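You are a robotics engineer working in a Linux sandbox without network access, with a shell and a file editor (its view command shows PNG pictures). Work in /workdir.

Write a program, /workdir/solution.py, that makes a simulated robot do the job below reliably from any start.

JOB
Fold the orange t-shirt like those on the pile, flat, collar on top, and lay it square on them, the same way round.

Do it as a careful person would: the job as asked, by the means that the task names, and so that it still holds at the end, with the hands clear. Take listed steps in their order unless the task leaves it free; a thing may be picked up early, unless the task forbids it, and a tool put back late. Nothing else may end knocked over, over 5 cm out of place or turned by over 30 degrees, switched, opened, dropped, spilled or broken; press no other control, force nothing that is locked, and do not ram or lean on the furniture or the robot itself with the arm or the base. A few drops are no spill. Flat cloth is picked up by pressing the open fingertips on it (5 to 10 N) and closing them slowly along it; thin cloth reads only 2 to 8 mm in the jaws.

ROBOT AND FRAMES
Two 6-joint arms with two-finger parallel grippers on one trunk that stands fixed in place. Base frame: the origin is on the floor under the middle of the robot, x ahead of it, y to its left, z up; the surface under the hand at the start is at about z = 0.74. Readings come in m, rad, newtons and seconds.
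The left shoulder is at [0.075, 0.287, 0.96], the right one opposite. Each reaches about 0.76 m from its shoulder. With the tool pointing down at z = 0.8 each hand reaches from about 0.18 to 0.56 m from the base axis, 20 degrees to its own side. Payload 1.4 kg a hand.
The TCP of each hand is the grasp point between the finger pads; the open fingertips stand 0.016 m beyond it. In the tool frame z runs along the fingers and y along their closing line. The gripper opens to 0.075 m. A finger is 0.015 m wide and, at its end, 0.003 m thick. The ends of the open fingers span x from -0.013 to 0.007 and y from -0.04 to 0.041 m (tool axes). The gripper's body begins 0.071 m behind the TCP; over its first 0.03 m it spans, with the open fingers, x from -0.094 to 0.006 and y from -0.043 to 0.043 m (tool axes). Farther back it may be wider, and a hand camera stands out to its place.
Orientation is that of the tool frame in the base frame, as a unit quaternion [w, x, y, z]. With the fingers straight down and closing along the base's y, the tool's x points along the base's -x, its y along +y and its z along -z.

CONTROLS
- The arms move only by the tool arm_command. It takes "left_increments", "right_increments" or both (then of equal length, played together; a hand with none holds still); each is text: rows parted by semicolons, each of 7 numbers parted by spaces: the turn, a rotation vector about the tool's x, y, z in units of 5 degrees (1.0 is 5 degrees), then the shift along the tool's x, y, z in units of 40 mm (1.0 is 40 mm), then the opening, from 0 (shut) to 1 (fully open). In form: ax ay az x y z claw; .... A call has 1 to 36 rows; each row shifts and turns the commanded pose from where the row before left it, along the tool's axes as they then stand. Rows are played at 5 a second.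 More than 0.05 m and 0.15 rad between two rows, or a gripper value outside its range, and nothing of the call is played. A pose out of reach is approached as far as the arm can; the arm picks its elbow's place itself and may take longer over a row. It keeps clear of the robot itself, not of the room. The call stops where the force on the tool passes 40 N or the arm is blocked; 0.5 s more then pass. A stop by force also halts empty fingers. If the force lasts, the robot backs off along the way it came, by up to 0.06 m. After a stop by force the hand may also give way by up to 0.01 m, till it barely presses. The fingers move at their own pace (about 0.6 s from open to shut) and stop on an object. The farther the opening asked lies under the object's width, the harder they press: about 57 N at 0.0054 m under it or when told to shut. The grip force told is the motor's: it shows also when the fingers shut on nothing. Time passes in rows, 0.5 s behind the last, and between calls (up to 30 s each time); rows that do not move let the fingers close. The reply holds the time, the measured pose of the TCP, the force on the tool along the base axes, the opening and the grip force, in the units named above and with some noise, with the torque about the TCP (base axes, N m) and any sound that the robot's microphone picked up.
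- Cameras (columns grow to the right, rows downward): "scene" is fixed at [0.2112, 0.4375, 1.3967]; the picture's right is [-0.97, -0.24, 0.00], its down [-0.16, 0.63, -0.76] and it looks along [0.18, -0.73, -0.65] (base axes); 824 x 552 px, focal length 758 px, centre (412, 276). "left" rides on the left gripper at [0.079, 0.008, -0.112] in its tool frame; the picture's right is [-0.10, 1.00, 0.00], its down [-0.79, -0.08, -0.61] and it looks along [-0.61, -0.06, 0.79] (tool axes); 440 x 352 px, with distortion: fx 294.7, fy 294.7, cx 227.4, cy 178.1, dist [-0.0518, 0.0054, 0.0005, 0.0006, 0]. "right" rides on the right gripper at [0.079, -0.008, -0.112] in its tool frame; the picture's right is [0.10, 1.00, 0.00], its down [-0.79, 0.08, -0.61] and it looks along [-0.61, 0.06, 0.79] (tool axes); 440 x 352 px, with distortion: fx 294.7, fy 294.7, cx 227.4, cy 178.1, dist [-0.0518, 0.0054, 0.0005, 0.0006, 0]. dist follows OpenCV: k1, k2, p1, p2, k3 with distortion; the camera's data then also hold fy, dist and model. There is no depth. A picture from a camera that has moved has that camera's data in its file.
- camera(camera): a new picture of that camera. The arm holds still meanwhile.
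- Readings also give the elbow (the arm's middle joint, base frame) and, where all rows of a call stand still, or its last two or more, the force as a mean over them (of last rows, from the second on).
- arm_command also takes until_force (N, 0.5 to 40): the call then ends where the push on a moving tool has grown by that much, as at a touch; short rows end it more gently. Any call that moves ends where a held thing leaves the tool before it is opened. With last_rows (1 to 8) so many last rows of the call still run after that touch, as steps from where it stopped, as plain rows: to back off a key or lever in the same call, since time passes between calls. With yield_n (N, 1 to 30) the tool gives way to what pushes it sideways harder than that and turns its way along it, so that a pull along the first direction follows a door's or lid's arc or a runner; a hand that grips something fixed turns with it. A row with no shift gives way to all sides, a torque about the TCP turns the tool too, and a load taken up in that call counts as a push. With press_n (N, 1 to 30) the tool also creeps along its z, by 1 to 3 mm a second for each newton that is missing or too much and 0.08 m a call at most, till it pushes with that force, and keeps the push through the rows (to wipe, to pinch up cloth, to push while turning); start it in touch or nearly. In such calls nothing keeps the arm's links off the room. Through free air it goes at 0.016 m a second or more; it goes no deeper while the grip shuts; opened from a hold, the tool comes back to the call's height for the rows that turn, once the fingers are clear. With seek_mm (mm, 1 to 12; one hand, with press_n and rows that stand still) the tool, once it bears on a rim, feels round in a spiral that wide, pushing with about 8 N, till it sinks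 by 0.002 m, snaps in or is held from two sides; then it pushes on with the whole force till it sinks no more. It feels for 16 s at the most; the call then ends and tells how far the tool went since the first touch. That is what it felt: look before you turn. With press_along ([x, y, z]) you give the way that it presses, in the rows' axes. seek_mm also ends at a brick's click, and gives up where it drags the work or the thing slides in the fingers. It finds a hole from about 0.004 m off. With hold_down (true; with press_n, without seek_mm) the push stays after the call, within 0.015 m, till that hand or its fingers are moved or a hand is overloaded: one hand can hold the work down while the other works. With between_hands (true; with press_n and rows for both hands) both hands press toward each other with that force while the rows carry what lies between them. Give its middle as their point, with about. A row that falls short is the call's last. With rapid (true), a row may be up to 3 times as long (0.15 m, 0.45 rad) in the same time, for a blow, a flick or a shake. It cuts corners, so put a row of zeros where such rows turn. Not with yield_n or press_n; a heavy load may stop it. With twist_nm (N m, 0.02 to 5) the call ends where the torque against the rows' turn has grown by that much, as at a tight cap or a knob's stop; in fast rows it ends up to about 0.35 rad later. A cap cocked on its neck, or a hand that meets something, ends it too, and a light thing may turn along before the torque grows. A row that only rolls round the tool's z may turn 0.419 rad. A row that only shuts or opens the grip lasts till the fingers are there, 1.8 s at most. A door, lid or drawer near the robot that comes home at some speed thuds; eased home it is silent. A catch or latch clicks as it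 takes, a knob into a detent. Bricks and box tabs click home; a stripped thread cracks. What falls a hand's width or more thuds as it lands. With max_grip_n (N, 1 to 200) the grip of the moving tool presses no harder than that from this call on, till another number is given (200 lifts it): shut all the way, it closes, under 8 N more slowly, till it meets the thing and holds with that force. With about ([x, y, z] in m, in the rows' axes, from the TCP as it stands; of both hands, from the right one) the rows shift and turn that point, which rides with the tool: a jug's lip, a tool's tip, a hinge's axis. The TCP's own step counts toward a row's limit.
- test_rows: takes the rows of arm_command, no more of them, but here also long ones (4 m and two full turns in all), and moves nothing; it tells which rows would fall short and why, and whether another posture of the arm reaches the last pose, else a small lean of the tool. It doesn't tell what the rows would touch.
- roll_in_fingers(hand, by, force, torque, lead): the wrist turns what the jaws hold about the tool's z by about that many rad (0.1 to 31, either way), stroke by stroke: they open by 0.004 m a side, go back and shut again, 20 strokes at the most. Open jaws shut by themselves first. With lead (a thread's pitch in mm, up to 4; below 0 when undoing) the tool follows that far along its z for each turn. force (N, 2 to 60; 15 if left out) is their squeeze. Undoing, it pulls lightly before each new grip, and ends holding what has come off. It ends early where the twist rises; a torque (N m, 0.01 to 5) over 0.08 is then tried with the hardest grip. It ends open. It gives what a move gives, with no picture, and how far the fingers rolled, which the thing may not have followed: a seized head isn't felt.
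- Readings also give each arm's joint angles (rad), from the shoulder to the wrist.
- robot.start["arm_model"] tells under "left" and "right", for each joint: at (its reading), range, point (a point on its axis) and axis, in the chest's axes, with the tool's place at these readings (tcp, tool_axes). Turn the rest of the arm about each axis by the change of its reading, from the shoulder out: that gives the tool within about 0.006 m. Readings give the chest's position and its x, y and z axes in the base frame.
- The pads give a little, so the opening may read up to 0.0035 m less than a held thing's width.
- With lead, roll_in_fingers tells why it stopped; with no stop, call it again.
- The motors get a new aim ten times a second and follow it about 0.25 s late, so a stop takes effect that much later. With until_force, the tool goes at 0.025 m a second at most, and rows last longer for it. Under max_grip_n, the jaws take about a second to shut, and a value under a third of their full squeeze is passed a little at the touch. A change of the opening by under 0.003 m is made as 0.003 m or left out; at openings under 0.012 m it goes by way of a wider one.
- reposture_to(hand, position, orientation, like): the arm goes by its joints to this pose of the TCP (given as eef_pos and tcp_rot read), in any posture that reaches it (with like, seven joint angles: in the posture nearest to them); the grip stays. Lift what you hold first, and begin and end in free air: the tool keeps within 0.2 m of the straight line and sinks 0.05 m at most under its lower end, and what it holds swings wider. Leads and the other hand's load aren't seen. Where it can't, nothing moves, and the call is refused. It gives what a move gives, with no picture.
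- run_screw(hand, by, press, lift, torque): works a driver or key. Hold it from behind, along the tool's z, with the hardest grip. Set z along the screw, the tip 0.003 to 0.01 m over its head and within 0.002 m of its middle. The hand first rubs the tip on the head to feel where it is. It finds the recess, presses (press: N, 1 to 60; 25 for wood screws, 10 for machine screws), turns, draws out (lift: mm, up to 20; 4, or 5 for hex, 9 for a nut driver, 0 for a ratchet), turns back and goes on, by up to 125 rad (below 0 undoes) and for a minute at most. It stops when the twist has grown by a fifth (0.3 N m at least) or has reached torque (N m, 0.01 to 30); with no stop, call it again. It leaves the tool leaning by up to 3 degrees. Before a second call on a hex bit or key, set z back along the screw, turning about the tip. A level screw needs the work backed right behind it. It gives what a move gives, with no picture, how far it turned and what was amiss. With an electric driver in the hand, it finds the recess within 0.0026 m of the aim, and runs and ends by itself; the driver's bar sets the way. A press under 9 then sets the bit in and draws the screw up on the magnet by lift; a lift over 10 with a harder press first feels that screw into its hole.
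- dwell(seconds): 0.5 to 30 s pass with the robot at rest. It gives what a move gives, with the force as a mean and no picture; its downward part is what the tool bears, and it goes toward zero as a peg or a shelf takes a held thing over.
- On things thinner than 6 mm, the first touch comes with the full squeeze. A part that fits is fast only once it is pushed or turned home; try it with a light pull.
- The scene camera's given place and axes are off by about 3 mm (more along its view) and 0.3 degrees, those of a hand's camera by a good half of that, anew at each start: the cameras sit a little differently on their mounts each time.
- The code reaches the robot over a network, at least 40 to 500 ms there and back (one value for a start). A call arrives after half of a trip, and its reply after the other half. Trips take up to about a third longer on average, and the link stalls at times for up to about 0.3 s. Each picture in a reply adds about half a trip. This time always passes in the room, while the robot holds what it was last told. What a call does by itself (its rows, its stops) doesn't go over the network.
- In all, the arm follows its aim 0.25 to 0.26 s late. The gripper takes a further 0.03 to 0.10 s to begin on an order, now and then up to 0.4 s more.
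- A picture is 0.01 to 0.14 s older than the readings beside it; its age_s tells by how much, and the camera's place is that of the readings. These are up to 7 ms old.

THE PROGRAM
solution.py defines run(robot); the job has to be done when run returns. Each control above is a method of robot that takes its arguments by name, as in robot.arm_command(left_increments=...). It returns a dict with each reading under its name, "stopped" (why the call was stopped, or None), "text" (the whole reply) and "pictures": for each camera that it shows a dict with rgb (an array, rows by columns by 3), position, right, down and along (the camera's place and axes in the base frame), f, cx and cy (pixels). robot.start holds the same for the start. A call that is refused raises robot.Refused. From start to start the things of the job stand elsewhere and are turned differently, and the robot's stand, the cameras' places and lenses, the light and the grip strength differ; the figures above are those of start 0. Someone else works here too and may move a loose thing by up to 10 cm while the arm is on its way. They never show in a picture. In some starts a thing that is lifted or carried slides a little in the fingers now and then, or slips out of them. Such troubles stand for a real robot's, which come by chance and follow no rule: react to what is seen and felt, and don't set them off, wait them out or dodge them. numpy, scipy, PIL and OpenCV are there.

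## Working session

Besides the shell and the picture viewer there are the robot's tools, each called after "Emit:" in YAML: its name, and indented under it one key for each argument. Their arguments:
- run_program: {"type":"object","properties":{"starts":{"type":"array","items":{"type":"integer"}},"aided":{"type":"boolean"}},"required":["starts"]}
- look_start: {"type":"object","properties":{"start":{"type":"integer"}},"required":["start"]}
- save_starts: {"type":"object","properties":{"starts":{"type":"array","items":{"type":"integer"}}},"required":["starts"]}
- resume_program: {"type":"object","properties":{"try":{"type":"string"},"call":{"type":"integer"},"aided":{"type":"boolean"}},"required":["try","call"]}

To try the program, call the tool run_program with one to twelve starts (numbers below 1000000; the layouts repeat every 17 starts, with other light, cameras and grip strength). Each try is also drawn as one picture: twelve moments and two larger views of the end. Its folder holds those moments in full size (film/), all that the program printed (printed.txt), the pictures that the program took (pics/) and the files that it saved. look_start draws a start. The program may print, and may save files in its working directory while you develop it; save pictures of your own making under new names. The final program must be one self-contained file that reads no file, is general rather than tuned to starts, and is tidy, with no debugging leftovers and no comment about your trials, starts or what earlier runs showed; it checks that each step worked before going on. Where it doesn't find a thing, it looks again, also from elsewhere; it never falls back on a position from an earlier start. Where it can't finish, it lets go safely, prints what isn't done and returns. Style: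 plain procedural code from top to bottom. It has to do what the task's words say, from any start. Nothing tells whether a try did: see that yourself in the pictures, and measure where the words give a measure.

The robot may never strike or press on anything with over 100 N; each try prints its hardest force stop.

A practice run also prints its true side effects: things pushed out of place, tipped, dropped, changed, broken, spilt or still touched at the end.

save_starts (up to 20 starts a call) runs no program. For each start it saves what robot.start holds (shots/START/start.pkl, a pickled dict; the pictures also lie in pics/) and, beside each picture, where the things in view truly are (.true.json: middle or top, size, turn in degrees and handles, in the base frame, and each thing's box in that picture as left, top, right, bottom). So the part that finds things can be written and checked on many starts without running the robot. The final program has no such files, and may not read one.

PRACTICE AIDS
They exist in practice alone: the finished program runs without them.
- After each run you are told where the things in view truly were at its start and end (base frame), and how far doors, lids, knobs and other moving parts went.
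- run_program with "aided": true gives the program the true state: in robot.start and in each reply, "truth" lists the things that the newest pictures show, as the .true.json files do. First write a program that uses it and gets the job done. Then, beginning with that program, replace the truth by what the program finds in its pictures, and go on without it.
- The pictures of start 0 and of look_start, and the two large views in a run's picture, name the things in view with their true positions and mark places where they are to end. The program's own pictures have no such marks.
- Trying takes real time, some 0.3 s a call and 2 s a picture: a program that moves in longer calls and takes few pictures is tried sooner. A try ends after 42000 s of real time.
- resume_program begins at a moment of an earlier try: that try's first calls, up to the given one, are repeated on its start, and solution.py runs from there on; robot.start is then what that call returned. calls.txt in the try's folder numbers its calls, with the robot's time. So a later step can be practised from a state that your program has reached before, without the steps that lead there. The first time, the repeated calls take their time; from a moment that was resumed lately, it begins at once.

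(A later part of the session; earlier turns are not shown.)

```bash
cd /workdir; ls; ls dev dev/src runs; wc -l dev/src/*; cat dev/src/a_arm.py
```

```text
dev
pics
runs
shots
solution.py
start0
dev:
camerr.py
e1.py
e2.py
e3.py
fake.py
gm_left.npy
gm_right.npy
kin.py
lib.py
lib0.py
lib1.py
lib2.py
log.pkl
mk.sh
mont.py
src
state.pkl
t.py
t10.py
t2.py
t3.py
t4.py
t5.py
t6.py
t7.py
t8.py
t9.py
vis0.py

dev/src:
a_arm.py
b_see.py
c_cloth.py
dbg.py
x1.py
x2.py

runs:
002_start1
003_start9
004_start7
005_start7
006_start13
006_start7
006_start9
007_start15
008_start15
009_start15
010_start15
  268 dev/src/a_arm.py
  207 dev/src/b_see.py
  160 dev/src/c_cloth.py
   35 dev/src/dbg.py
   21 dev/src/x1.py
   35 dev/src/x2.py
  726 total
import cv2
import numpy as np
from scipy.spatial.transform import Rotation

HANDS = ("left", "right")
SIDE = {"left": 1, "right": -1}
OTHER = {"left": "right", "right": "left"}
TABLE = 0.74
OPEN = 0.075
UP = np.array([0.0, 0.0, 1.0])

state = {}


class Trouble(Exception):
    """A step has failed; the text tells what is not done."""


# ---------------------------------------------------------------- geometry

def turn(vector):
    return Rotation.from_rotvec(vector).as_matrix()


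def heading(degrees):
    return np.array([np.cos(np.radians(degrees)), np.sin(np.radians(degrees)), 0.0])


def bearing(vector):
    return np.degrees(np.arctan2(vector[1], vector[0]))


def unit(vector):
    return vector / (np.linalg.norm(vector, axis=-1, keepdims=True) + 1e-12)


def tool(yaw, tilt=0.0, toward=None):
    """Fingers down and closing across the heading yaw; their tips lean by tilt toward a heading."""
    axis = heading((yaw if toward is None else toward) - 90)
    return turn(np.radians(tilt) * axis) @ turn(np.radians(yaw) * UP) @ np.diag([-1.0, 1.0, -1.0])


def blend(a, b, share):
    return a @ turn(share * Rotation.from_matrix(a.T @ b).as_rotvec())


# ---------------------------------------------------------------- the arms' build

UPPER_ARM, FOREARM, FOREARM_BEND = 0.264, 0.2523, 0.2409
WRIST, HAND_LENGTH, HAND_OFFSET = 0.074, 0.1664, 0.0439
# Balls that stand for the hand: x, y, z (tool axes), radius, and the way that they follow the opening.
HAND_BALLS = np.array([[x, s * y, z, radius, s * follows] for s in (-1, 1) for x, y, z, radius, follows in (
    (0.003, 0.002, 0.011, 0.01, 0.5), (-0.002, 0.018, -0.02, 0.012, 0.5), (-0.062, 0.023, -0.057, 0.008, 0.5),
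    (-0.004, 0.051, -0.053, 0.014, 0), (-0.085, 0.051, -0.068, 0.012, 0))]
    + [[-0.05, 0, -0.11, 0.028, 0], [-0.046, 0, -0.17, 0.036, 0], [0.089, 0, -0.125, 0.012, 0], [0.028, 0, -0.115, 0.013, 0]])
FINGERTIPS = [0, 5]
SAG = np.array([0, 0.01, 0, 0.025, 0, 0])
STAND_FRONT, STAND_TOP = 0.163, 0.864


def shoulder(hand):
    return np.array([0.06, 0.3 * SIDE[hand], 0.96])


def joints(hand, position, axes):
    """Joint angles for tool poses, and how far the elbow has to stretch."""
    x, y, z = axes[..., 0], axes[..., 1], axes[..., 2]
    wrist = position - HAND_LENGTH * z - HAND_OFFSET * x - shoulder(hand)
    swing = np.arctan2(wrist[..., 1], wrist[..., 0])
    c, s = np.cos(swing), np.sin(swing)
    pitch = np.arctan2(-z[..., 2], z[..., 0] * c + z[..., 1] * s)
    yaw = np.arcsin(np.clip(z[..., 1] * c - z[..., 0] * s, -1, 1))
    back = np.stack([np.sin(pitch) * c, np.sin(pitch) * s, np.cos(pitch)], -1)
    roll = np.arctan2((y * back).sum(-1), -(x * back).sum(-1))
    out = np.hypot(wrist[..., 0], wrist[..., 1]) - 0.02 - WRIST * np.cos(pitch)
    high = wrist[..., 2] + WRIST * np.sin(pitch)
    stretch = np.hypot(out, high)
    span, rise = np.clip(stretch, 0.05, UPPER_ARM + FOREARM - 1e-6), np.arctan2(high, out)
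    upper = rise + np.arccos(np.clip((UPPER_ARM ** 2 + span ** 2 - FOREARM ** 2) / (2 * UPPER_ARM * span), -1, 1))
    fore = rise - np.arccos(np.clip((FOREARM ** 2 + span ** 2 - UPPER_ARM ** 2) / (2 * FOREARM * span), -1, 1))
    fore = fore - FOREARM_BEND
    return np.stack([swing, np.pi / 2 - upper, upper - fore, pitch + fore, yaw, roll], -1), stretch


def links_of(hand, angles):
    """The places of shoulder, elbow and wrist, the way the wrist points, and the normal of the arm's plane."""
    swing, lift, elbow, pitch = (angles[..., k, None] for k in range(4))
    out = np.cos(swing) * [1, 0, 0] + np.sin(swing) * [0, 1, 0]
    upper = np.pi / 2 - lift
    fore = upper - elbow
    ways = [np.cos(a) * out + np.sin(a) * UP for a in (upper, fore + FOREARM_BEND, fore - pitch)]
    root = shoulder(hand) + 0.02 * out
    bend = root + UPPER_ARM * ways[0]
    return root, bend, bend + FOREARM * ways[1], ways[2], np.cross(UP, out)


def tool_pose(hand, angles):
    """Tool poses for joint angles."""
    _, _, wrist, way, across = links_of(hand, angles)
    yaw, roll = angles[..., 4, None], angles[..., 5, None]
    back = np.cross(way, across)
    z = np.cos(yaw) * way + np.sin(yaw) * across
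    x = -np.cos(roll) * back + np.sin(roll) * np.cross(back, z)
    return wrist + WRIST * way + HAND_LENGTH * z + HAND_OFFSET * x, np.stack([x, np.cross(z, x), z], -1)


def balls_of(hand, position, axes, gap):
    """Centres and radii of balls that fill the hand and the arm, for true poses, as the controller sees them."""
    angles = joints(hand, position, axes)[0] - state["offsets"][hand]
    position, axes = tool_pose(hand, angles)
    local = HAND_BALLS[:, :3] + gap * HAND_BALLS[:, 4:] * [0, 1, 0]
    root, bend, wrist, way, across = links_of(hand, angles)
    arm = [(wrist, 0.03), (wrist + WRIST * way + 0.063 * np.cross(across, way), 0.036), (bend, 0.07)]
    arm += [(bend + f * (wrist - bend), 0.045) for f in (0.25, 0.5, 0.75)]
    arm += [(bend + f * (root - bend), 0.045) for f in (0.25, 0.5)]
    centres = np.concatenate([position[..., None, :] + np.einsum("...ij,kj->...ki", axes, local),
                              np.stack([centre for centre, _ in arm], -2)], -2)
    return centres, np.r_[HAND_BALLS[:, 3], [radius for _, radius in arm]]


def room_between(a, b):
    """The least distance between two sets of balls."""
    apart = np.linalg.norm(a[0][..., :, None, :] - b[0][..., None, :, :], axis=-1)
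    return (apart - a[1][:, None] - b[1]).min((-1, -2))


def shifted(hand, position, axes, offsets):
    """The pose that results when the joints stand off by these angles."""
    angles = joints(hand, position, axes)[0]
    (p0, r0), (p1, r1) = tool_pose(hand, angles), tool_pose(hand, angles + offsets)
    return position + p1 - p0, r1 @ np.swapaxes(r0, -1, -2) @ axes


def within_reach(hand, position, axes, gap, floor=TABLE + 0.006, other=None):
    """Which of these true poses are reached, clear of the stand, the table and the other hand's pose."""
    angles, stretch = joints(hand, position, axes)
    angles = angles - state["offsets"][hand]
    good = (stretch > 0.19) & (stretch < 0.511) & (angles[:, 1] > -1.2)
    good &= (np.abs(angles[:, 3:]) < [1.51, 1.45, 2.02]).all(1)
    centres, radii = balls_of(hand, position[good], axes[good], gap)
    front, top = centres[..., 0] - STAND_FRONT, centres[..., 2] - STAND_TOP
    free = (np.where((front > 0) & (top > 0), np.hypot(front, top), np.maximum(front, top)) > radii).all(1)
    free &= np.delete(centres[..., 2] - radii > floor, FINGERTIPS, 1).all(1)
    if other is not None:
        free[free] = room_between((centres[free], radii), balls_of(OTHER[hand], *other)) > 0.018
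    good[good] = free
    return good


def tcp_for(tip, axes, gap=0.0):
    """The TCP that puts the middle between the fingertips over tip, their lowest corner at its height."""
    corners = np.array([[x, y, 0.016] for x in (-0.013, 0.007) for y in (-gap / 2 - 0.002, gap / 2 + 0.002)])
    lever = axes @ np.array([-0.003, 0, 0.016])
    lever[..., 2] = (axes[..., 2, :] @ corners.T).min(-1)
    return tip - lever


def tip_of(pose):
    return pose[0] - tcp_for(np.zeros(3), pose[1], pose[2])


LEANS = np.stack(np.meshgrid(*[np.arange(-72, 73, 4.0)] * 3), -1).reshape(-1, 3)
LEANS = turn(np.radians(LEANS[np.argsort((LEANS ** 2).sum(1), kind="stable")][:24000]))


def pose_near(hand, tip, axes, gap=0.0, other=None):
    """The reachable pose with the fingertips at tip that is turned least from axes."""
    for part in (slice(0, 1), slice(1, 500), slice(500, 4000), slice(4000, None)):
        choices = LEANS[part] @ axes
        places = tcp_for(tip, choices, gap)
        good = np.flatnonzero(within_reach(hand, places, choices, gap, other=other))
        if len(good):
            return places[good[0]], choices[good[0]], gap
    raise Trouble(f"the {hand} hand does not reach {np.round(tip, 2)}")


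# ---------------------------------------------------------------- moving

def read_pose(hand):
    w, x, y, z = state["reply"][hand + "_tcp_rot"]
    return np.array(state["reply"][hand + "_eef_pos"]), Rotation.from_quat([x, y, z, w]).as_matrix()


def gap_of(hand):
    return state["reply"][hand + "_finger_gap"]


def true_pose(hand):
    position, axes = shifted(hand, *read_pose(hand), state["offsets"][hand])
    return position + state["local"][hand], axes, gap_of(hand)


def to_command(hand, pose):
    position, axes = shifted(hand, pose[0] - state["local"][hand], pose[1], -state["offsets"][hand])
    return position + state["push"][hand], axes, pose[2]


def aim_of(hand):
    """The true pose that the hand was last sent to."""
    position, axes, gap = state["command"][hand]
    position, axes = shifted(hand, position - state["push"][hand], axes, state["offsets"][hand])
    return position + state["local"][hand], axes, gap


def rows_between(a, b, step):
    angle = Rotation.from_matrix(a[1].T @ b[1]).magnitude()
    return max(1, int(np.ceil(max(np.linalg.norm(b[0] - a[0]) / step, angle / 0.145) - 0.02)))


def move(paths, step=0.04, **options):
    """Lead the hands through their lists of true poses (TCP, axes, gap), in step with each other."""
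    length = max(len(path) for path in paths.values())
    poses = {hand: [state["command"][hand]] for hand in paths}
    for k in range(length):
        goals = {hand: to_command(hand, path[min(k, len(path) - 1)]) for hand, path in paths.items()}
        count = max(rows_between(poses[hand][-1], goals[hand], step) for hand in paths)
        for hand, b in goals.items():
            a = poses[hand][-1]
            poses[hand] += [(a[0] + (b[0] - a[0]) * f, blend(a[1], b[1], f), a[2] + (b[2] - a[2]) * f)
                            for f in np.arange(1, count + 1) / count]
    for first in range(0, len(next(iter(poses.values()))) - 1, 36):
        rows = {}
        for hand in paths:
            part = poses[hand][first:first + 37]
            rows[hand + "_increments"] = ";".join(row_text(a, b) for a, b in zip(part, part[1:]))
            state["command"][hand] = part[-1]
        reply = state["reply"] = state["robot"].arm_command(**rows, **options)
        if reply["stopped"] or "out of reach" in reply["text"]:
            for hand in paths:
                state["command"][hand] = (*read_pose(hand), state["command"][hand][2])
            return False
    return True


def row_text(a, b):
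    angles = np.degrees(Rotation.from_matrix(a[1].T @ b[1]).as_rotvec()) / 5
    shift = a[1].T @ (b[0] - a[0]) / 0.04
    return " ".join(f"{value:.5f}" for value in (*angles, *shift, np.clip(b[2] / OPEN, 0, 1)))


def travel(goals):
    """Take empty hands to these poses by evenly turning joints, no lower than where they begin or end."""
    paths = {}
    for hand, goal in goals.items():
        state["local"][hand], state["push"][hand] = np.zeros(3), np.zeros(3)
        start = aim_of(hand)
        a, b = joints(hand, *start[:2])[0], joints(hand, *goal[:2])[0]
        positions, axes = tool_pose(hand, a + (b - a) * np.linspace(0, 1, 121)[1:-1, None])
        lowest = min(start[0][2], goal[0][2])
        paths[hand] = [start] + [(np.maximum(p, [-1, -1, lowest]), r, goal[2]) for p, r in zip(positions, axes)] + [goal]
    keep = [0]
    for k in range(1, 120):
        if any(rows_between(path[keep[-1]], path[k + 1], 0.045) > 1 for path in paths.values()):
            keep.append(k)
    return move({hand: [path[k] for k in keep[1:] + [120]] for hand, path in paths.items()}, 0.048)


def parked(hand):
    return np.array([0.3, 0.45 * SIDE[hand], 0.95]), tool(20 * SIDE[hand], 15), OPEN


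def begin(robot):
    state.update(robot=robot, reply=robot.start, offsets={}, local={}, push={}, command={})
    for hand in HANDS:
        state["offsets"][hand] = SAG.copy()
        state["local"][hand], state["push"][hand] = np.zeros(3), np.zeros(3)
        state["command"][hand] = (*read_pose(hand), min(gap_of(hand), OPEN))
```

```bash
cd /workdir; cat dev/src/b_see.py
```

```text
# ---------------------------------------------------------------- seeing

# Half the outline of a t-shirt that lies flat: along it from the hem, and across from its middle.
HALF_SHIRT = [(0, 0.1825), (0.296, 0.1825), (0.279, 0.22), (0.378, 0.281), (0.387, 0.275), (0.455, 0.153),
              (0.487, 0.07), (0.499, 0.057), (0.487, 0.03), (0.484, 0)]
SHIRT = np.array([(a, -b) for a, b in HALF_SHIRT] + HALF_SHIRT[-2::-1])[::-1]
CLOTH = TABLE + 0.003


def orthonormal(matrix):
    u, _, v = np.linalg.svd(matrix)
    return u @ v


def project(view, points, pose):
    local = (points - pose[0]) @ pose[1]
    depth = np.maximum(local[..., 2], 1e-3)
    x, y = local[..., 0] / depth, local[..., 1] / depth
    k1, k2, p1, p2, k3 = view["dist"]
    r = np.minimum(x * x + y * y, 2.5)
    radial = 1 + k1 * r + k2 * r ** 2 + k3 * r ** 3
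    x, y = x * radial + 2 * p1 * x * y + p2 * (r + 2 * x * x), y * radial + p1 * (r + 2 * y * y) + 2 * p2 * x * y
    return np.stack([x, y], -1) * view["lens"].diagonal()[:2] + view["lens"][:2, 2]


def rays(view, pixels):
    flat = cv2.undistortPoints(pixels.astype(float).reshape(-1, 1, 2), view["lens"], view["dist"]).reshape(-1, 2)
    return np.c_[flat, np.ones(len(flat))]


def on_plane(directions, pose, height):
    """Where rays of a camera meet a level plane, and how far off that is."""
    directions = directions @ pose[1].T
    distance = (height - pose[0][2]) / np.minimum(directions[:, 2], -0.05)
    return (pose[0] + distance[:, None] * directions)[:, :2], distance


def make_view(name, picture):
    """A picture with its lens, its camera's place as read, and the pixels that the own gripper hides."""
    axes = orthonormal(np.array([picture["right"], picture["down"], picture["along"]]).T)
    view = {"name": name, "rgb": picture["rgb"], "pose": (np.array(picture["position"]), axes),
            "lens": np.array([[picture["f"], 0, picture["cx"]], [0, picture.get("fy", picture["f"]), picture["cy"]],
                              [0, 0, 1.0]]),
            "dist": np.array(picture.get("dist", np.zeros(5)), float)}
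    hidden = np.zeros(view["rgb"].shape[:2], np.uint8)
    if name in HANDS:
        position, axes = view["hand"] = read_pose(name)
        half = gap_of(name) / 2
        parts = [[[0.008, s * (half - 0.001), 0.018], [0.008, s * (half + 0.004), 0.018],
                  [-0.013, s * (half - 0.001), 0.018], [0.008, s * (half + 0.029), -0.066],
                  [0.008, s * (half - 0.001), -0.07], [-0.06, s * (half - 0.001), -0.06]] for s in (-1, 1)]
        parts.append([[x, y, z] for x in (0.008, -0.094) for y in (-0.062, 0.062) for z in (-0.064, -0.09)])
        for part in parts:
            corners = project(view, position + np.array(part) @ axes.T, view["pose"])
            cv2.fillConvexPoly(hidden, cv2.convexHull(corners.astype(np.int32)), 1)
        hidden = cv2.dilate(hidden, np.ones((13, 13), np.uint8))
    hidden[:3], hidden[-3:], hidden[:, :3], hidden[:, -3:] = 1, 1, 1, 1
    view["hidden"] = hidden > 0
    return view


def take_view(name):
    return make_view(name, state["robot"].camera(camera=name)["pictures"][name])


def camera_pose(view, offsets=None, error=np.zeros(6)):
    """The camera's true place and axes; error turns and shifts it further, about the TCP for a hand."""
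    position, axes = view["pose"]
    pivot, rotation, shift = position, turn(error[:3]), error[3:]
    if "hand" in view:
        pivot = view["hand"][0]
        place, tool_axes = shifted(view["name"], *view["hand"], (offsets or state["offsets"])[view["name"]])
        rotation, shift = rotation @ tool_axes @ view["hand"][1].T, shift + place - pivot
    return pivot + shift + rotation @ (position - pivot), rotation @ axes


def orange(rgb):
    red, green, blue = np.moveaxis(cv2.GaussianBlur(rgb, (0, 0), 0.8) + 4.0, -1, 0)
    return (red - green > 0.16 * (red + green)) & (red > 1.6 * blue)


def edges_of(view, mask, every=4):
    """Rays to points on the mask's outline that nothing hides, and rays to a step farther along it."""
    mask = cv2.morphologyEx(mask.astype(np.uint8), cv2.MORPH_OPEN, np.ones((3, 3), np.uint8))
    lines = [c[:, 0] for c in cv2.findContours(mask, cv2.RETR_EXTERNAL, cv2.CHAIN_APPROX_NONE)[0]
             if cv2.contourArea(c) > 150]
    if not lines:
        return np.zeros((0, 3)), np.zeros((0, 3))
    pixels = np.vstack(lines)
    along = unit(np.vstack([np.roll(line, -4, 0) - np.roll(line, 4, 0) for line in lines]))
    chosen = np.flatnonzero(~view["hidden"][pixels[:, 1], pixels[:, 0]])[::every]
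    if not len(chosen):
        return np.zeros((0, 3)), np.zeros((0, 3))
    return rays(view, pixels[chosen] + 0.5), rays(view, pixels[chosen] + 0.5 + along[chosen])


def placed(outline, frame):
    """An outline's points on the table for a frame (x, y, yaw in rad, scale)."""
    c, s = np.cos(frame[2]), np.sin(frame[2])
    return frame[:2] + frame[3] * np.asarray(outline) @ np.array([[c, s], [-s, c]])


def nearest_sides(points, along, outline):
    """For edge points, the nearest side of the outline that runs their way, and the distance to it."""
    sides = np.roll(outline, -1, 0) - outline
    offsets = points[:, None] - outline
    share = np.clip((offsets * sides).sum(-1) / (sides * sides).sum(-1), 0, 1)
    distance = np.linalg.norm(offsets - share[..., None] * sides, axis=-1) + 0.2 * (along @ unit(sides).T > -0.75)
    return distance.argmin(1), distance.min(1)


def fit_edges(edge_sets, model, spread, height=CLOTH, reach=0.04):
    """Fit parameters, with these prior spreads about zero, so that the edges lie on an outline.

    model(x) gives the cameras' poses and the outline. Returns x and each edge point's distance from the outline.
    """
    x = np.zeros(len(spread))
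    for tolerance in np.r_[np.geomspace(reach, 0.002, 8), 0.002, 0.002]:
        poses, outline = model(x)
        matches = []
        for (first, second), pose in zip(edge_sets, poses):
            points, distance = on_plane(first, pose, height)
            side, miss = nearest_sides(points, unit(on_plane(second, pose, height)[0] - points), outline)
            matches.append((side, miss, 1 / (1 + (miss / tolerance) ** 2) / (0.003 + 0.012 * distance)))

        def residuals(values):
            poses, outline = model(values)
            normals = unit(np.roll(outline, -1, 0) - outline) @ np.array([[0, -1], [1, 0]])
            parts = [((on_plane(edges[0], pose, height)[0] - outline[side]) * normals[side]).sum(1) * weight
                     for edges, pose, (side, _, weight) in zip(edge_sets, poses, matches)]
            return np.concatenate(parts + [values / spread])

        now = residuals(x)
        slopes = np.stack([(residuals(x + 1e-5 * e) - now) / 1e-5 for e in np.eye(len(x))], 1)
        x = x - np.linalg.lstsq(slopes, now, rcond=None)[0]
    return x, [miss for _, miss, _ in matches]


def look_pose(hand, target, top=1.25):
    """A pose from which the hand's camera looks down on target from as high and as straight as it can."""
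    mount = orthonormal(np.array([[-0.1 * SIDE[hand], 1, 0], [-0.79, -0.08 * SIDE[hand], -0.61],
                                  [-0.61, -0.06 * SIDE[hand], 0.79]]).T)
    yaw, height, back, aside = (a.ravel() for a in np.meshgrid(
        np.radians(np.arange(-150, 151, 15)), np.arange(top, 0.99, -0.03), np.arange(-0.1, 0.21, 0.05),
        np.arange(-0.18, 0.19, 0.06)))
    ahead = np.c_[np.cos(yaw), np.sin(yaw), 0 * yaw]
    camera = np.r_[target[:2], 0] + height[:, None] * UP - back[:, None] * ahead + aside[:, None] * np.cross(UP, ahead)
    along = unit(np.r_[target[:2], TABLE] + 0.16 * (height - TABLE)[:, None] * ahead - camera)
    down = unit(ahead - along * (ahead * along).sum(1, keepdims=True))
    axes = np.stack([np.cross(down, along), down, along], -1) @ mount.T
    places = camera - axes @ np.array([0.079, 0.008 * SIDE[hand], -0.112])
    angles = joints(hand, places, axes)[0]
    good = within_reach(hand, places, axes, OPEN) & (np.abs(angles[:, 3:]) < [1.42, 1.4, 1.93]).all(1)
    good &= (places[:, 0] > 0.2) & (places[:, 2] > 0.88)
    if not good.any():
        raise Trouble(f"the {hand} hand cannot look at {np.round(target, 2)}")
    best = np.where(good, height - 2 * (back ** 2 + aside ** 2) - 0.011 * np.abs(yaw), -9).argmax()
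    return places[best], axes[best], OPEN


def look_at(hand, target, top=1.25):
    travel({hand: look_pose(hand, target, top)})
    return take_view(hand)


def fit_shirt(views, frame, calibrate):
    """Refine the flat shirt's frame; with calibrate, also learn how far the joints stand off their readings."""
    edge_sets = [edges_of(view, orange(view["rgb"]), 5) for view in views]
    spread = [0.05, 0.05, 0.2, 0.01] + 2 * [0.01, 0.007, 0.012, 0.04, 0.04, 0.05] * calibrate
    first = len(spread)
    for view in views:
        spread += [0.006] * 3 + [0.002 if "hand" in view else 0.003] * 3

    def offsets_of(x):
        return {"left": SAG + x[4:10], "right": SAG + x[10:16]} if calibrate else state["offsets"]

    def model(x):
        poses = [camera_pose(view, offsets_of(x), error) for view, error in zip(views, x[first:].reshape(-1, 6))]
        return poses, placed(SHIRT, frame + x[:4])

    x, misses = fit_edges(edge_sets, model, np.array(spread))
    state["offsets"] = offsets_of(x)
    return frame + x[:4], misses


def strip_outline(shape):
    """The shirt with its sides folded in: shape holds changes of its half widths and of its ends."""
    sides = [[(end, s * (0.107 + widths[0])), (0.24, s * (0.107 + widths[1])), (0.474 + shape[8], s * (0.107 + widths[2]))]
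             for s, widths, end in ((1, shape[:3], shape[6]), (-1, shape[3:6], shape[7]))]
    neck = [(along + shape[8], across) for along, across in HALF_SHIRT[6:]]
    return np.array(sides[0] + neck + [(a, -b) for a, b in neck[-2::-1]] + sides[1][::-1])


def fit_outline(views, frame, outline_of, spread, height, reach=0.03):
    """Refine a frame, and the shape values of an outline in it, from the orange edges in the views."""
    edge_sets = [edges_of(view, orange(view["rgb"]), 4) for view in views]
    first = 3 + len(spread)
    spread = [0.03, 0.03, 0.15] + list(spread) + ([0.005] * 3 + [0.002] * 3) * len(views)

    def model(x):
        poses = [camera_pose(view, error=error) for view, error in zip(views, x[first:].reshape(-1, 6))]
        return poses, placed(outline_of(x[3:first]), frame + np.r_[x[:3], 0])

    x, misses = fit_edges(edge_sets, model, np.array(spread), height, reach)
    return frame + np.r_[x[:3], 0], x[3:first], misses
```

```bash
cd /workdir; cat dev/src/c_cloth.py dev/src/dbg.py dev/src/x1.py; cat dev/mk.sh; cat dev/fake.py
```

```text
# ---------------------------------------------------------------- handling cloth

def plan_pinch(hand, spot, inward, yaw, gap=0.042, swing=48, other=None, lean=0):
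    """A pinch of an edge: one finger stands on spot, and the other one, outside the edge, closes toward it."""
    change, tilt = (a.ravel() for a in np.meshgrid(np.arange(-swing, swing + 1, 3), np.arange(-33, 49, 3)))
    yaw = np.radians(yaw + change)
    across = turn(np.radians(change)[:, None] * UP) @ inward
    axes = (turn(np.radians(1 + lean) * np.cross(across, UP)) @ turn(yaw[:, None] * UP)
            @ turn(np.radians(tilt)[:, None] * [0, -1, 0]) @ tool(0))
    good = True
    for height, opening in ((-0.006, gap), (0.03, gap), (-0.006, 0.0)):
        tips = np.r_[spot, TABLE + height] - across * opening / 2
        good = good & within_reach(hand, tcp_for(tips, axes, opening), axes, opening, TABLE - 0.004, other)
    if not good.any():
        raise Trouble(f"the {hand} hand cannot pinch at {np.round(spot, 2)}")
    best = np.where(good, np.abs(change) + np.abs(tilt), 999).argmin()
    print("   pinch", hand, np.round(spot, 3), "yaw", np.degrees(yaw[best]).round(), "change", change[best], "tilt", tilt[best])
    return {"hand": hand, "spot": np.array(spot), "axes": axes[best], "across": across[best], "gap": gap}


def pinch_pose(grasp, height, gap=None):
    gap = grasp["gap"] if gap is None else gap
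    tip = np.r_[grasp["spot"], height] - grasp["across"] * gap / 2
    return tcp_for(tip, grasp["axes"], gap), grasp["axes"], gap


def over(grasp, other=None):
    return pose_near(grasp["hand"], tip_of(pinch_pose(grasp, TABLE + 0.07)), grasp["axes"], grasp["gap"], other)


def hover(grasp, height=0.026):
    return [pinch_pose(grasp, TABLE + height)] * 2


def make_up_lag(hand):
    state["push"][hand] = state["command"][hand][0] - read_pose(hand)[0]


def settle(hand, outline, height=CLOTH):
    """Hovering over an edge, see where the hand really is, and make up for what it trails its command."""
    view = take_view(hand)
    edges = edges_of(view, orange(view["rgb"]), 3)
    error, (miss,) = fit_edges([edges], lambda x: ([camera_pose(view, error=x)], outline),
                               np.array([0.008] * 3 + [0.02, 0.02, 0.0005]), height, 0.025)
    state["local"][hand] = error[3:]
    make_up_lag(hand)
    print("   settle", hand, np.degrees(error[:3]).round(1), (error[3:] * 1000).round(1), (miss < 0.003).sum(), len(miss))


def pinch(grasps, press=0.005):
    """Press the open fingertips on the table, and shut them with the inner one staying where it is."""
    feeling = {grasp["hand"]: grasp for grasp in grasps}
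    move({hand: [pinch_pose(grasp, TABLE + z) for z in (0.012, 0.003, -0.004)] for hand, grasp in feeling.items()})
    for depth in (0.004, 0.009, 0.014, 0.019):
        for hand in list(feeling):
            height = tip_of(true_pose(hand))[2] - TABLE
            print("   touch", hand, round(height * 1000, 1), depth)
            if height + depth > 0.004:
                state["local"][hand][2] += 0.001 - height
                state["push"][hand][2] = np.clip(state["push"][hand][2], -0.004, 0)
                del feeling[hand]
        if not feeling:
            break
        move({hand: [pinch_pose(grasp, TABLE - depth - 0.005)] for hand, grasp in feeling.items()})
    move({grasp["hand"]: [pinch_pose(grasp, TABLE - press, gap) for gap in np.linspace(grasp["gap"], 0, 8)]
          for grasp in grasps})
    for grasp in grasps:
        state["push"][grasp["hand"]] = np.zeros(3)


def pair(first, goals):
    """Paths for both hands through (tip, axes, gap) goals; the other hand makes room for the first."""
    paths = {first: [pose_near(first, *goal) for goal in goals[first]]}
    paths[OTHER[first]] = [pose_near(OTHER[first], *goal, pose) for goal, pose in zip(goals[OTHER[first]], paths[first])]
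    return paths


def brush_off(tip, axes, onward):
    """Goals that let go at tip and stroke the pinched bit of cloth flat on the way out."""
    return [(tip + onward * far + UP * high, axes, 0.014)
            for far, high in ((0, 0), (0, 0), (0.015, 0.002), (0.03, 0.005), (0.036, 0.03), (0.036, 0.07))]


def fold_side(side, frame, half_width):
    far, near = HANDS if side > 0 else HANDS[::-1]
    yaw = np.degrees(frame[2])
    inward = heading(yaw - 90 * side)
    held = {near: (0.014, 0.162), far: (0.376, 0.256)}
    outline = placed(SHIRT, frame)

    def point(along, across):
        return placed([along, side * across], frame)

    grasps = {hand: plan_pinch(hand, point(*held[hand]), inward, yaw) for hand in held}
    waiting = pose_near(far, np.r_[point(0.33, 0.4), 0.86], tool(yaw, 25), grasps[far]["gap"], hover(grasps[near])[0])
    travel({far: waiting, near: over(grasps[near])})
    move({near: hover(grasps[near])})
    settle(near, outline)
    pinch([grasps[near]])
    take_view(near)

    def arc(hand, share):
        along, across = held[hand]
        radius, angle = across - half_width - 0.0025, np.pi * share
        landing = 0.012 if hand == near else 0.014 + 0.006 * (side < 0)
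        height = TABLE + 0.008 + (landing - 0.008) * share + (0.9 if hand == near else 0.8) * radius * np.sin(angle)
        axes = grasps[hand]["axes"] if hand == far else tool(yaw, 22, yaw + 90 * side)
        return np.r_[point(along, across - radius * (1 - np.cos(angle))), height], axes, 0.0

    aside = pose_near(near, *arc(near, 0.08), hover(grasps[far])[0])
    move({near: [pinch_pose(grasps[near], TABLE + 0.01, 0.0), aside], far: [waiting, waiting, over(grasps[far], aside)] + hover(grasps[far])})
    settle(far, outline)
    pinch([grasps[far]])
    take_view(far)
    move(pair(far, {hand: [arc(hand, f) for f in np.linspace(0, 1, 9)[1:]] for hand in held}), 0.035)
    take_view("scene")
    for hand in held:
        make_up_lag(hand)
    move(pair(far, {hand: brush_off(*arc(hand, 1)[:2], inward) for hand in held}))


def fold_hem(frame, shape, shoulders_at=0.53):
    yaw = np.degrees(frame[2])
    outline = strip_outline(shape)
    corners = {"left": outline[0], "right": outline[-1]}
    held = {hand: corners[hand] + [0.014, -0.022 * SIDE[hand]] for hand in HANDS}
    grasps = {hand: plan_pinch(hand, placed(held[hand], frame), heading(yaw - 90 * SIDE[hand]), yaw, 0.046) for hand in HANDS}
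    travel({hand: over(grasps[hand]) for hand in HANDS})
    move({hand: hover(grasps[hand], 0.032) for hand in HANDS})
    for hand in HANDS:
        settle(hand, placed(outline, frame), TABLE + 0.006)
    pinch(list(grasps.values()))
    for hand in HANDS:
        take_view(hand)
    top = 0.474 + shape[8]
    pull = max(0.0, placed([top, 0], frame)[0] - shoulders_at)
    high, sag = 0.2, 0.15
    length = np.sqrt(high ** 2 + 2 * sag * high)
    slack = length - sag * np.arcsinh(length / sag)
    print("   pull", pull, "slack", slack)
    start = 0.014
    back = start + slack - pull
    end = top - 0.012 - 0.014 - pull
    way = [(start + 0.002, 0.02), (start + 0.25 * (back - start), 0.07), (start + 0.6 * (back - start), 0.14), (back, high)]
    middle = (start - pull + end) / 2
    way += [(middle - (end - middle) * np.cos(a), 0.022 + (0.8 * (end - middle)) * np.sin(a)) for a in np.radians([80, 100, 120, 140, 155, 168, 180])]

    def goal(hand, along, height):
        return np.r_[placed([along, held[hand][1]], frame), TABLE + height], tool(yaw), 0.0

    move(pair("left", {hand: [goal(hand, *w) for w in way[:4]] for hand in HANDS}), 0.035)
    take_view("scene"); take_view("left")
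    move(pair("left", {hand: [goal(hand, *w) for w in way[4:]] for hand in HANDS}), 0.035)
    take_view("scene")
    for hand in HANDS:
        make_up_lag(hand)
    move(pair("left", {hand: brush_off(*goal(hand, *way[-1])[:2], heading(yaw)) for hand in HANDS}))
    return frame - pull * np.r_[heading(yaw)[:2], 0, 0]


import time, pickle
np.set_printoptions(precision=4, suppress=True, linewidth=170)
LOG=[]; T0=time.time()
class Spy:
    def __init__(s,robot): s.r=robot; s.start=robot.start; s.Refused=robot.Refused; s.n=0
    def __getattr__(s,name):
        def call(**k):
            import sys
            r=getattr(s.r,name)(**k); s.n+=1
            f=sys._getframe(1); tags=[]
            while f and len(tags)<4 and f.f_code.co_name!='run': tags.append(f.f_code.co_name); f=f.f_back
            tag='<'.join(t for t in tags if t not in ('move','take_view'))
            LOG.append((tag,dict(r)))
            if name=='arm_command':
                for h in HANDS:
                    if h+'_increments' in k:
                        c=state['command'][h]; p=np.array(r[h+'_eef_pos']); w,x,y,z=r[h+'_tcp_rot']; R=Rotation.from_quat([x,y,z,w]).as_matrix()
                        print(f"[{s.n}] {tag} t={r['t']:.1f} w={time.time()-T0:.0f} rows={k[h+'_increments'].count(';')+1} {h[0]} tip={tip_of((p,R,r[h+'_finger_gap']))} err={((p-c[0])*1000).round(1)} rot={np.degrees(Rotation.from_matrix(R@c[1].T).as_rotvec()).round(1)} F={r[h+'_ft_force']} gap={r[h+'_finger_gap']} gf={r[h+'_finger_force']}")
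                if len(k)>1 and 'left_increments' in k and 'right_increments' in k: print('      room',round(float(room_between(balls_of('left',*aim_of('left')),balls_of('right',*aim_of('right')))),3))
                extra=[l for l in r['text'].split('\n') if not l.startswith(('left_','right_','chest','t:','left j','right j'))]
                if extra: print('   !!',extra)
            else: print(f"[{s.n}] {tag} {name} {k} w={time.time()-T0:.0f}")
            return r
        return call
def dump(): pickle.dump(LOG,open('log.pkl','wb')); pickle.dump({k:v for k,v in state.items() if k not in('robot','reply')},open('state.pkl','wb'))
def truth(r=None):
    r=r or (LOG[-1][1] if LOG else state['reply'])
    return {t['name']:t for t in r.get('truth',[])}
def true_frame(t):
    c=np.array(t['own_corners'])[:,:2]; o=(c[0]+c[1])/2; v=(c[1]-c[0])+(c[2]-c[3]); return np.r_[o,np.arctan2(-v[0],v[1]),1]
def run(robot):
    begin(Spy(robot))
    try: job()
    finally: dump()
def job():
    frame=true_frame(truth()['orange t-shirt']); print(frame)
    travel({h:parked(h) for h in HANDS})
    views=[take_view('scene')]
    for h in HANDS:
        views.append(look_at(h,placed([0.22,0],frame)))
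        travel({h:(np.array([0.27,0.07*SIDE[h],0.96]),tool(0),OPEN)}); views.append(take_view(h))
        travel({h:parked(h)})
    frame,miss=fit_shirt(views,frame,True); state['frame']=frame
    print(frame,{h:np.degrees(o).round(1) for h,o in state['offsets'].items()},[round(float((k<0.004).mean()),2) for k in miss])
    for side in (1,-1):
        fold_side(side,frame,0.1075)
        travel({h:parked(h) for h in HANDS}); views=[take_view('scene')]
        views.append(look_at('right',placed([0.22,0],frame))); travel({'right':parked('right')})
        if side>0:
            f,_,miss=fit_outline(views,frame,lambda s: SHIRT,[],CLOTH,0.015); print('shirt now',f,[round(float((k<0.004).mean()),2) for k in miss]); frame=f
    frame,shape,miss=fit_outline(views,frame,strip_outline,[0.015]*6+[0.01]*3,TABLE+0.006); print('strip',frame,shape,[round(float((k<0.004).mean()),2) for k in miss])
    state['strip']=frame,shape
    frame=fold_hem(frame,shape); state['frame']=frame
    travel({h:parked(h) for h in HANDS}); views=[take_view('scene')]
    look_at('right',placed([0.36,0],frame)); travel({'right':parked('right')})
#!/bin/sh
cd /workdir/dev/src; cat a_arm.py b_see.py c_cloth.py dbg.py "$@" > /workdir/solution.py
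# dry run: a stand-in robot that follows commands exactly and draws the flat shirt, to catch crashes and bad rows
import sys,pickle,runpy,numpy as np,cv2
from scipy.spatial.transform import Rotation as Rot
sys.path.insert(0,'/workdir/dev'); from vis0 import truths,project,frame; from camerr import OUT
def RR(q): return Rot.from_quat([*q[1:],q[0]]).as_matrix()
class Fake:
    Refused=RuntimeError
    def __init__(s,i):
        s.start=pickle.load(open(f'/workdir/shots/{i}/start.pkl','rb')); s.T=truths(i); s.c={}; s.start['truth']=list(s.T.values()); s.r=dict(s.start); s.r['text']='t: 0'; s.r['pictures']={}
    def arm_command(s,**k):
        r=dict(s.r); r['stopped']=None; n=0
        for h in ('left','right'):
            if h+'_increments' not in k: continue
            p=s.c.get(h,np.array(r[h+'_eef_pos'])); q=r[h+'_tcp_rot']; R=Rot.from_quat([*q[1:],q[0]]); rows=k[h+'_increments'].split(';'); n=len(rows); assert n<=36
            for row in rows:
                a=np.array(row.split(),float); assert np.linalg.norm(a[:3])*np.radians(5)<0.1501 and np.linalg.norm(a[3:6])*0.04<0.0501 and 0<=a[6]<=1,(h,row)
                p=p+R.apply(a[3:6]*0.04); R=R*Rot.from_rotvec(np.radians(a[:3]*5))
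            s.c[h]=p.copy(); p[2]=max(p[2],0.761); q=R.as_quat(); r[h+'_eef_pos']=list(p); r[h+'_tcp_rot']=[q[3],*q[:3]]; r[h+'_finger_gap']=max(0.004,a[6]*0.075)
        r['t']+=0.2*n+0.7; s.r=r; return r
    def camera(s,camera):
        p=dict(s.start['pictures'][camera])
        if camera!='scene':
            P0,R0,P1,R1=np.array(s.start[camera+'_eef_pos']),RR(s.start[camera+'_tcp_rot']),np.array(s.r[camera+'_eef_pos']),RR(s.r[camera+'_tcp_rot']); Q=R1@R0.T
            p['position']=P1+Q@(p['position']-P0)
            for k in ('right','down','along'): p[k]=Q@p[k]
        o,u,v=frame(s.T['orange t-shirt']); O=np.vstack([np.linspace(a,b,20) for a,b in zip(OUT,np.roll(OUT,-1,0))]); W=np.c_[o+O@np.array([u,v]),np.full(len(O),0.743)]
        im=np.full(p['rgb'].shape,140,'u1'); cv2.fillPoly(im,[np.clip(project(p,W),-5000,5000).astype('i4')],(220,120,60)); p['rgb']=im
        return {'pictures':{camera:p},'truth':s.start['truth']}
if __name__=='__main__':
    runpy.run_path('/workdir/solution.py')['run'](Fake(int(sys.argv[1])))
```

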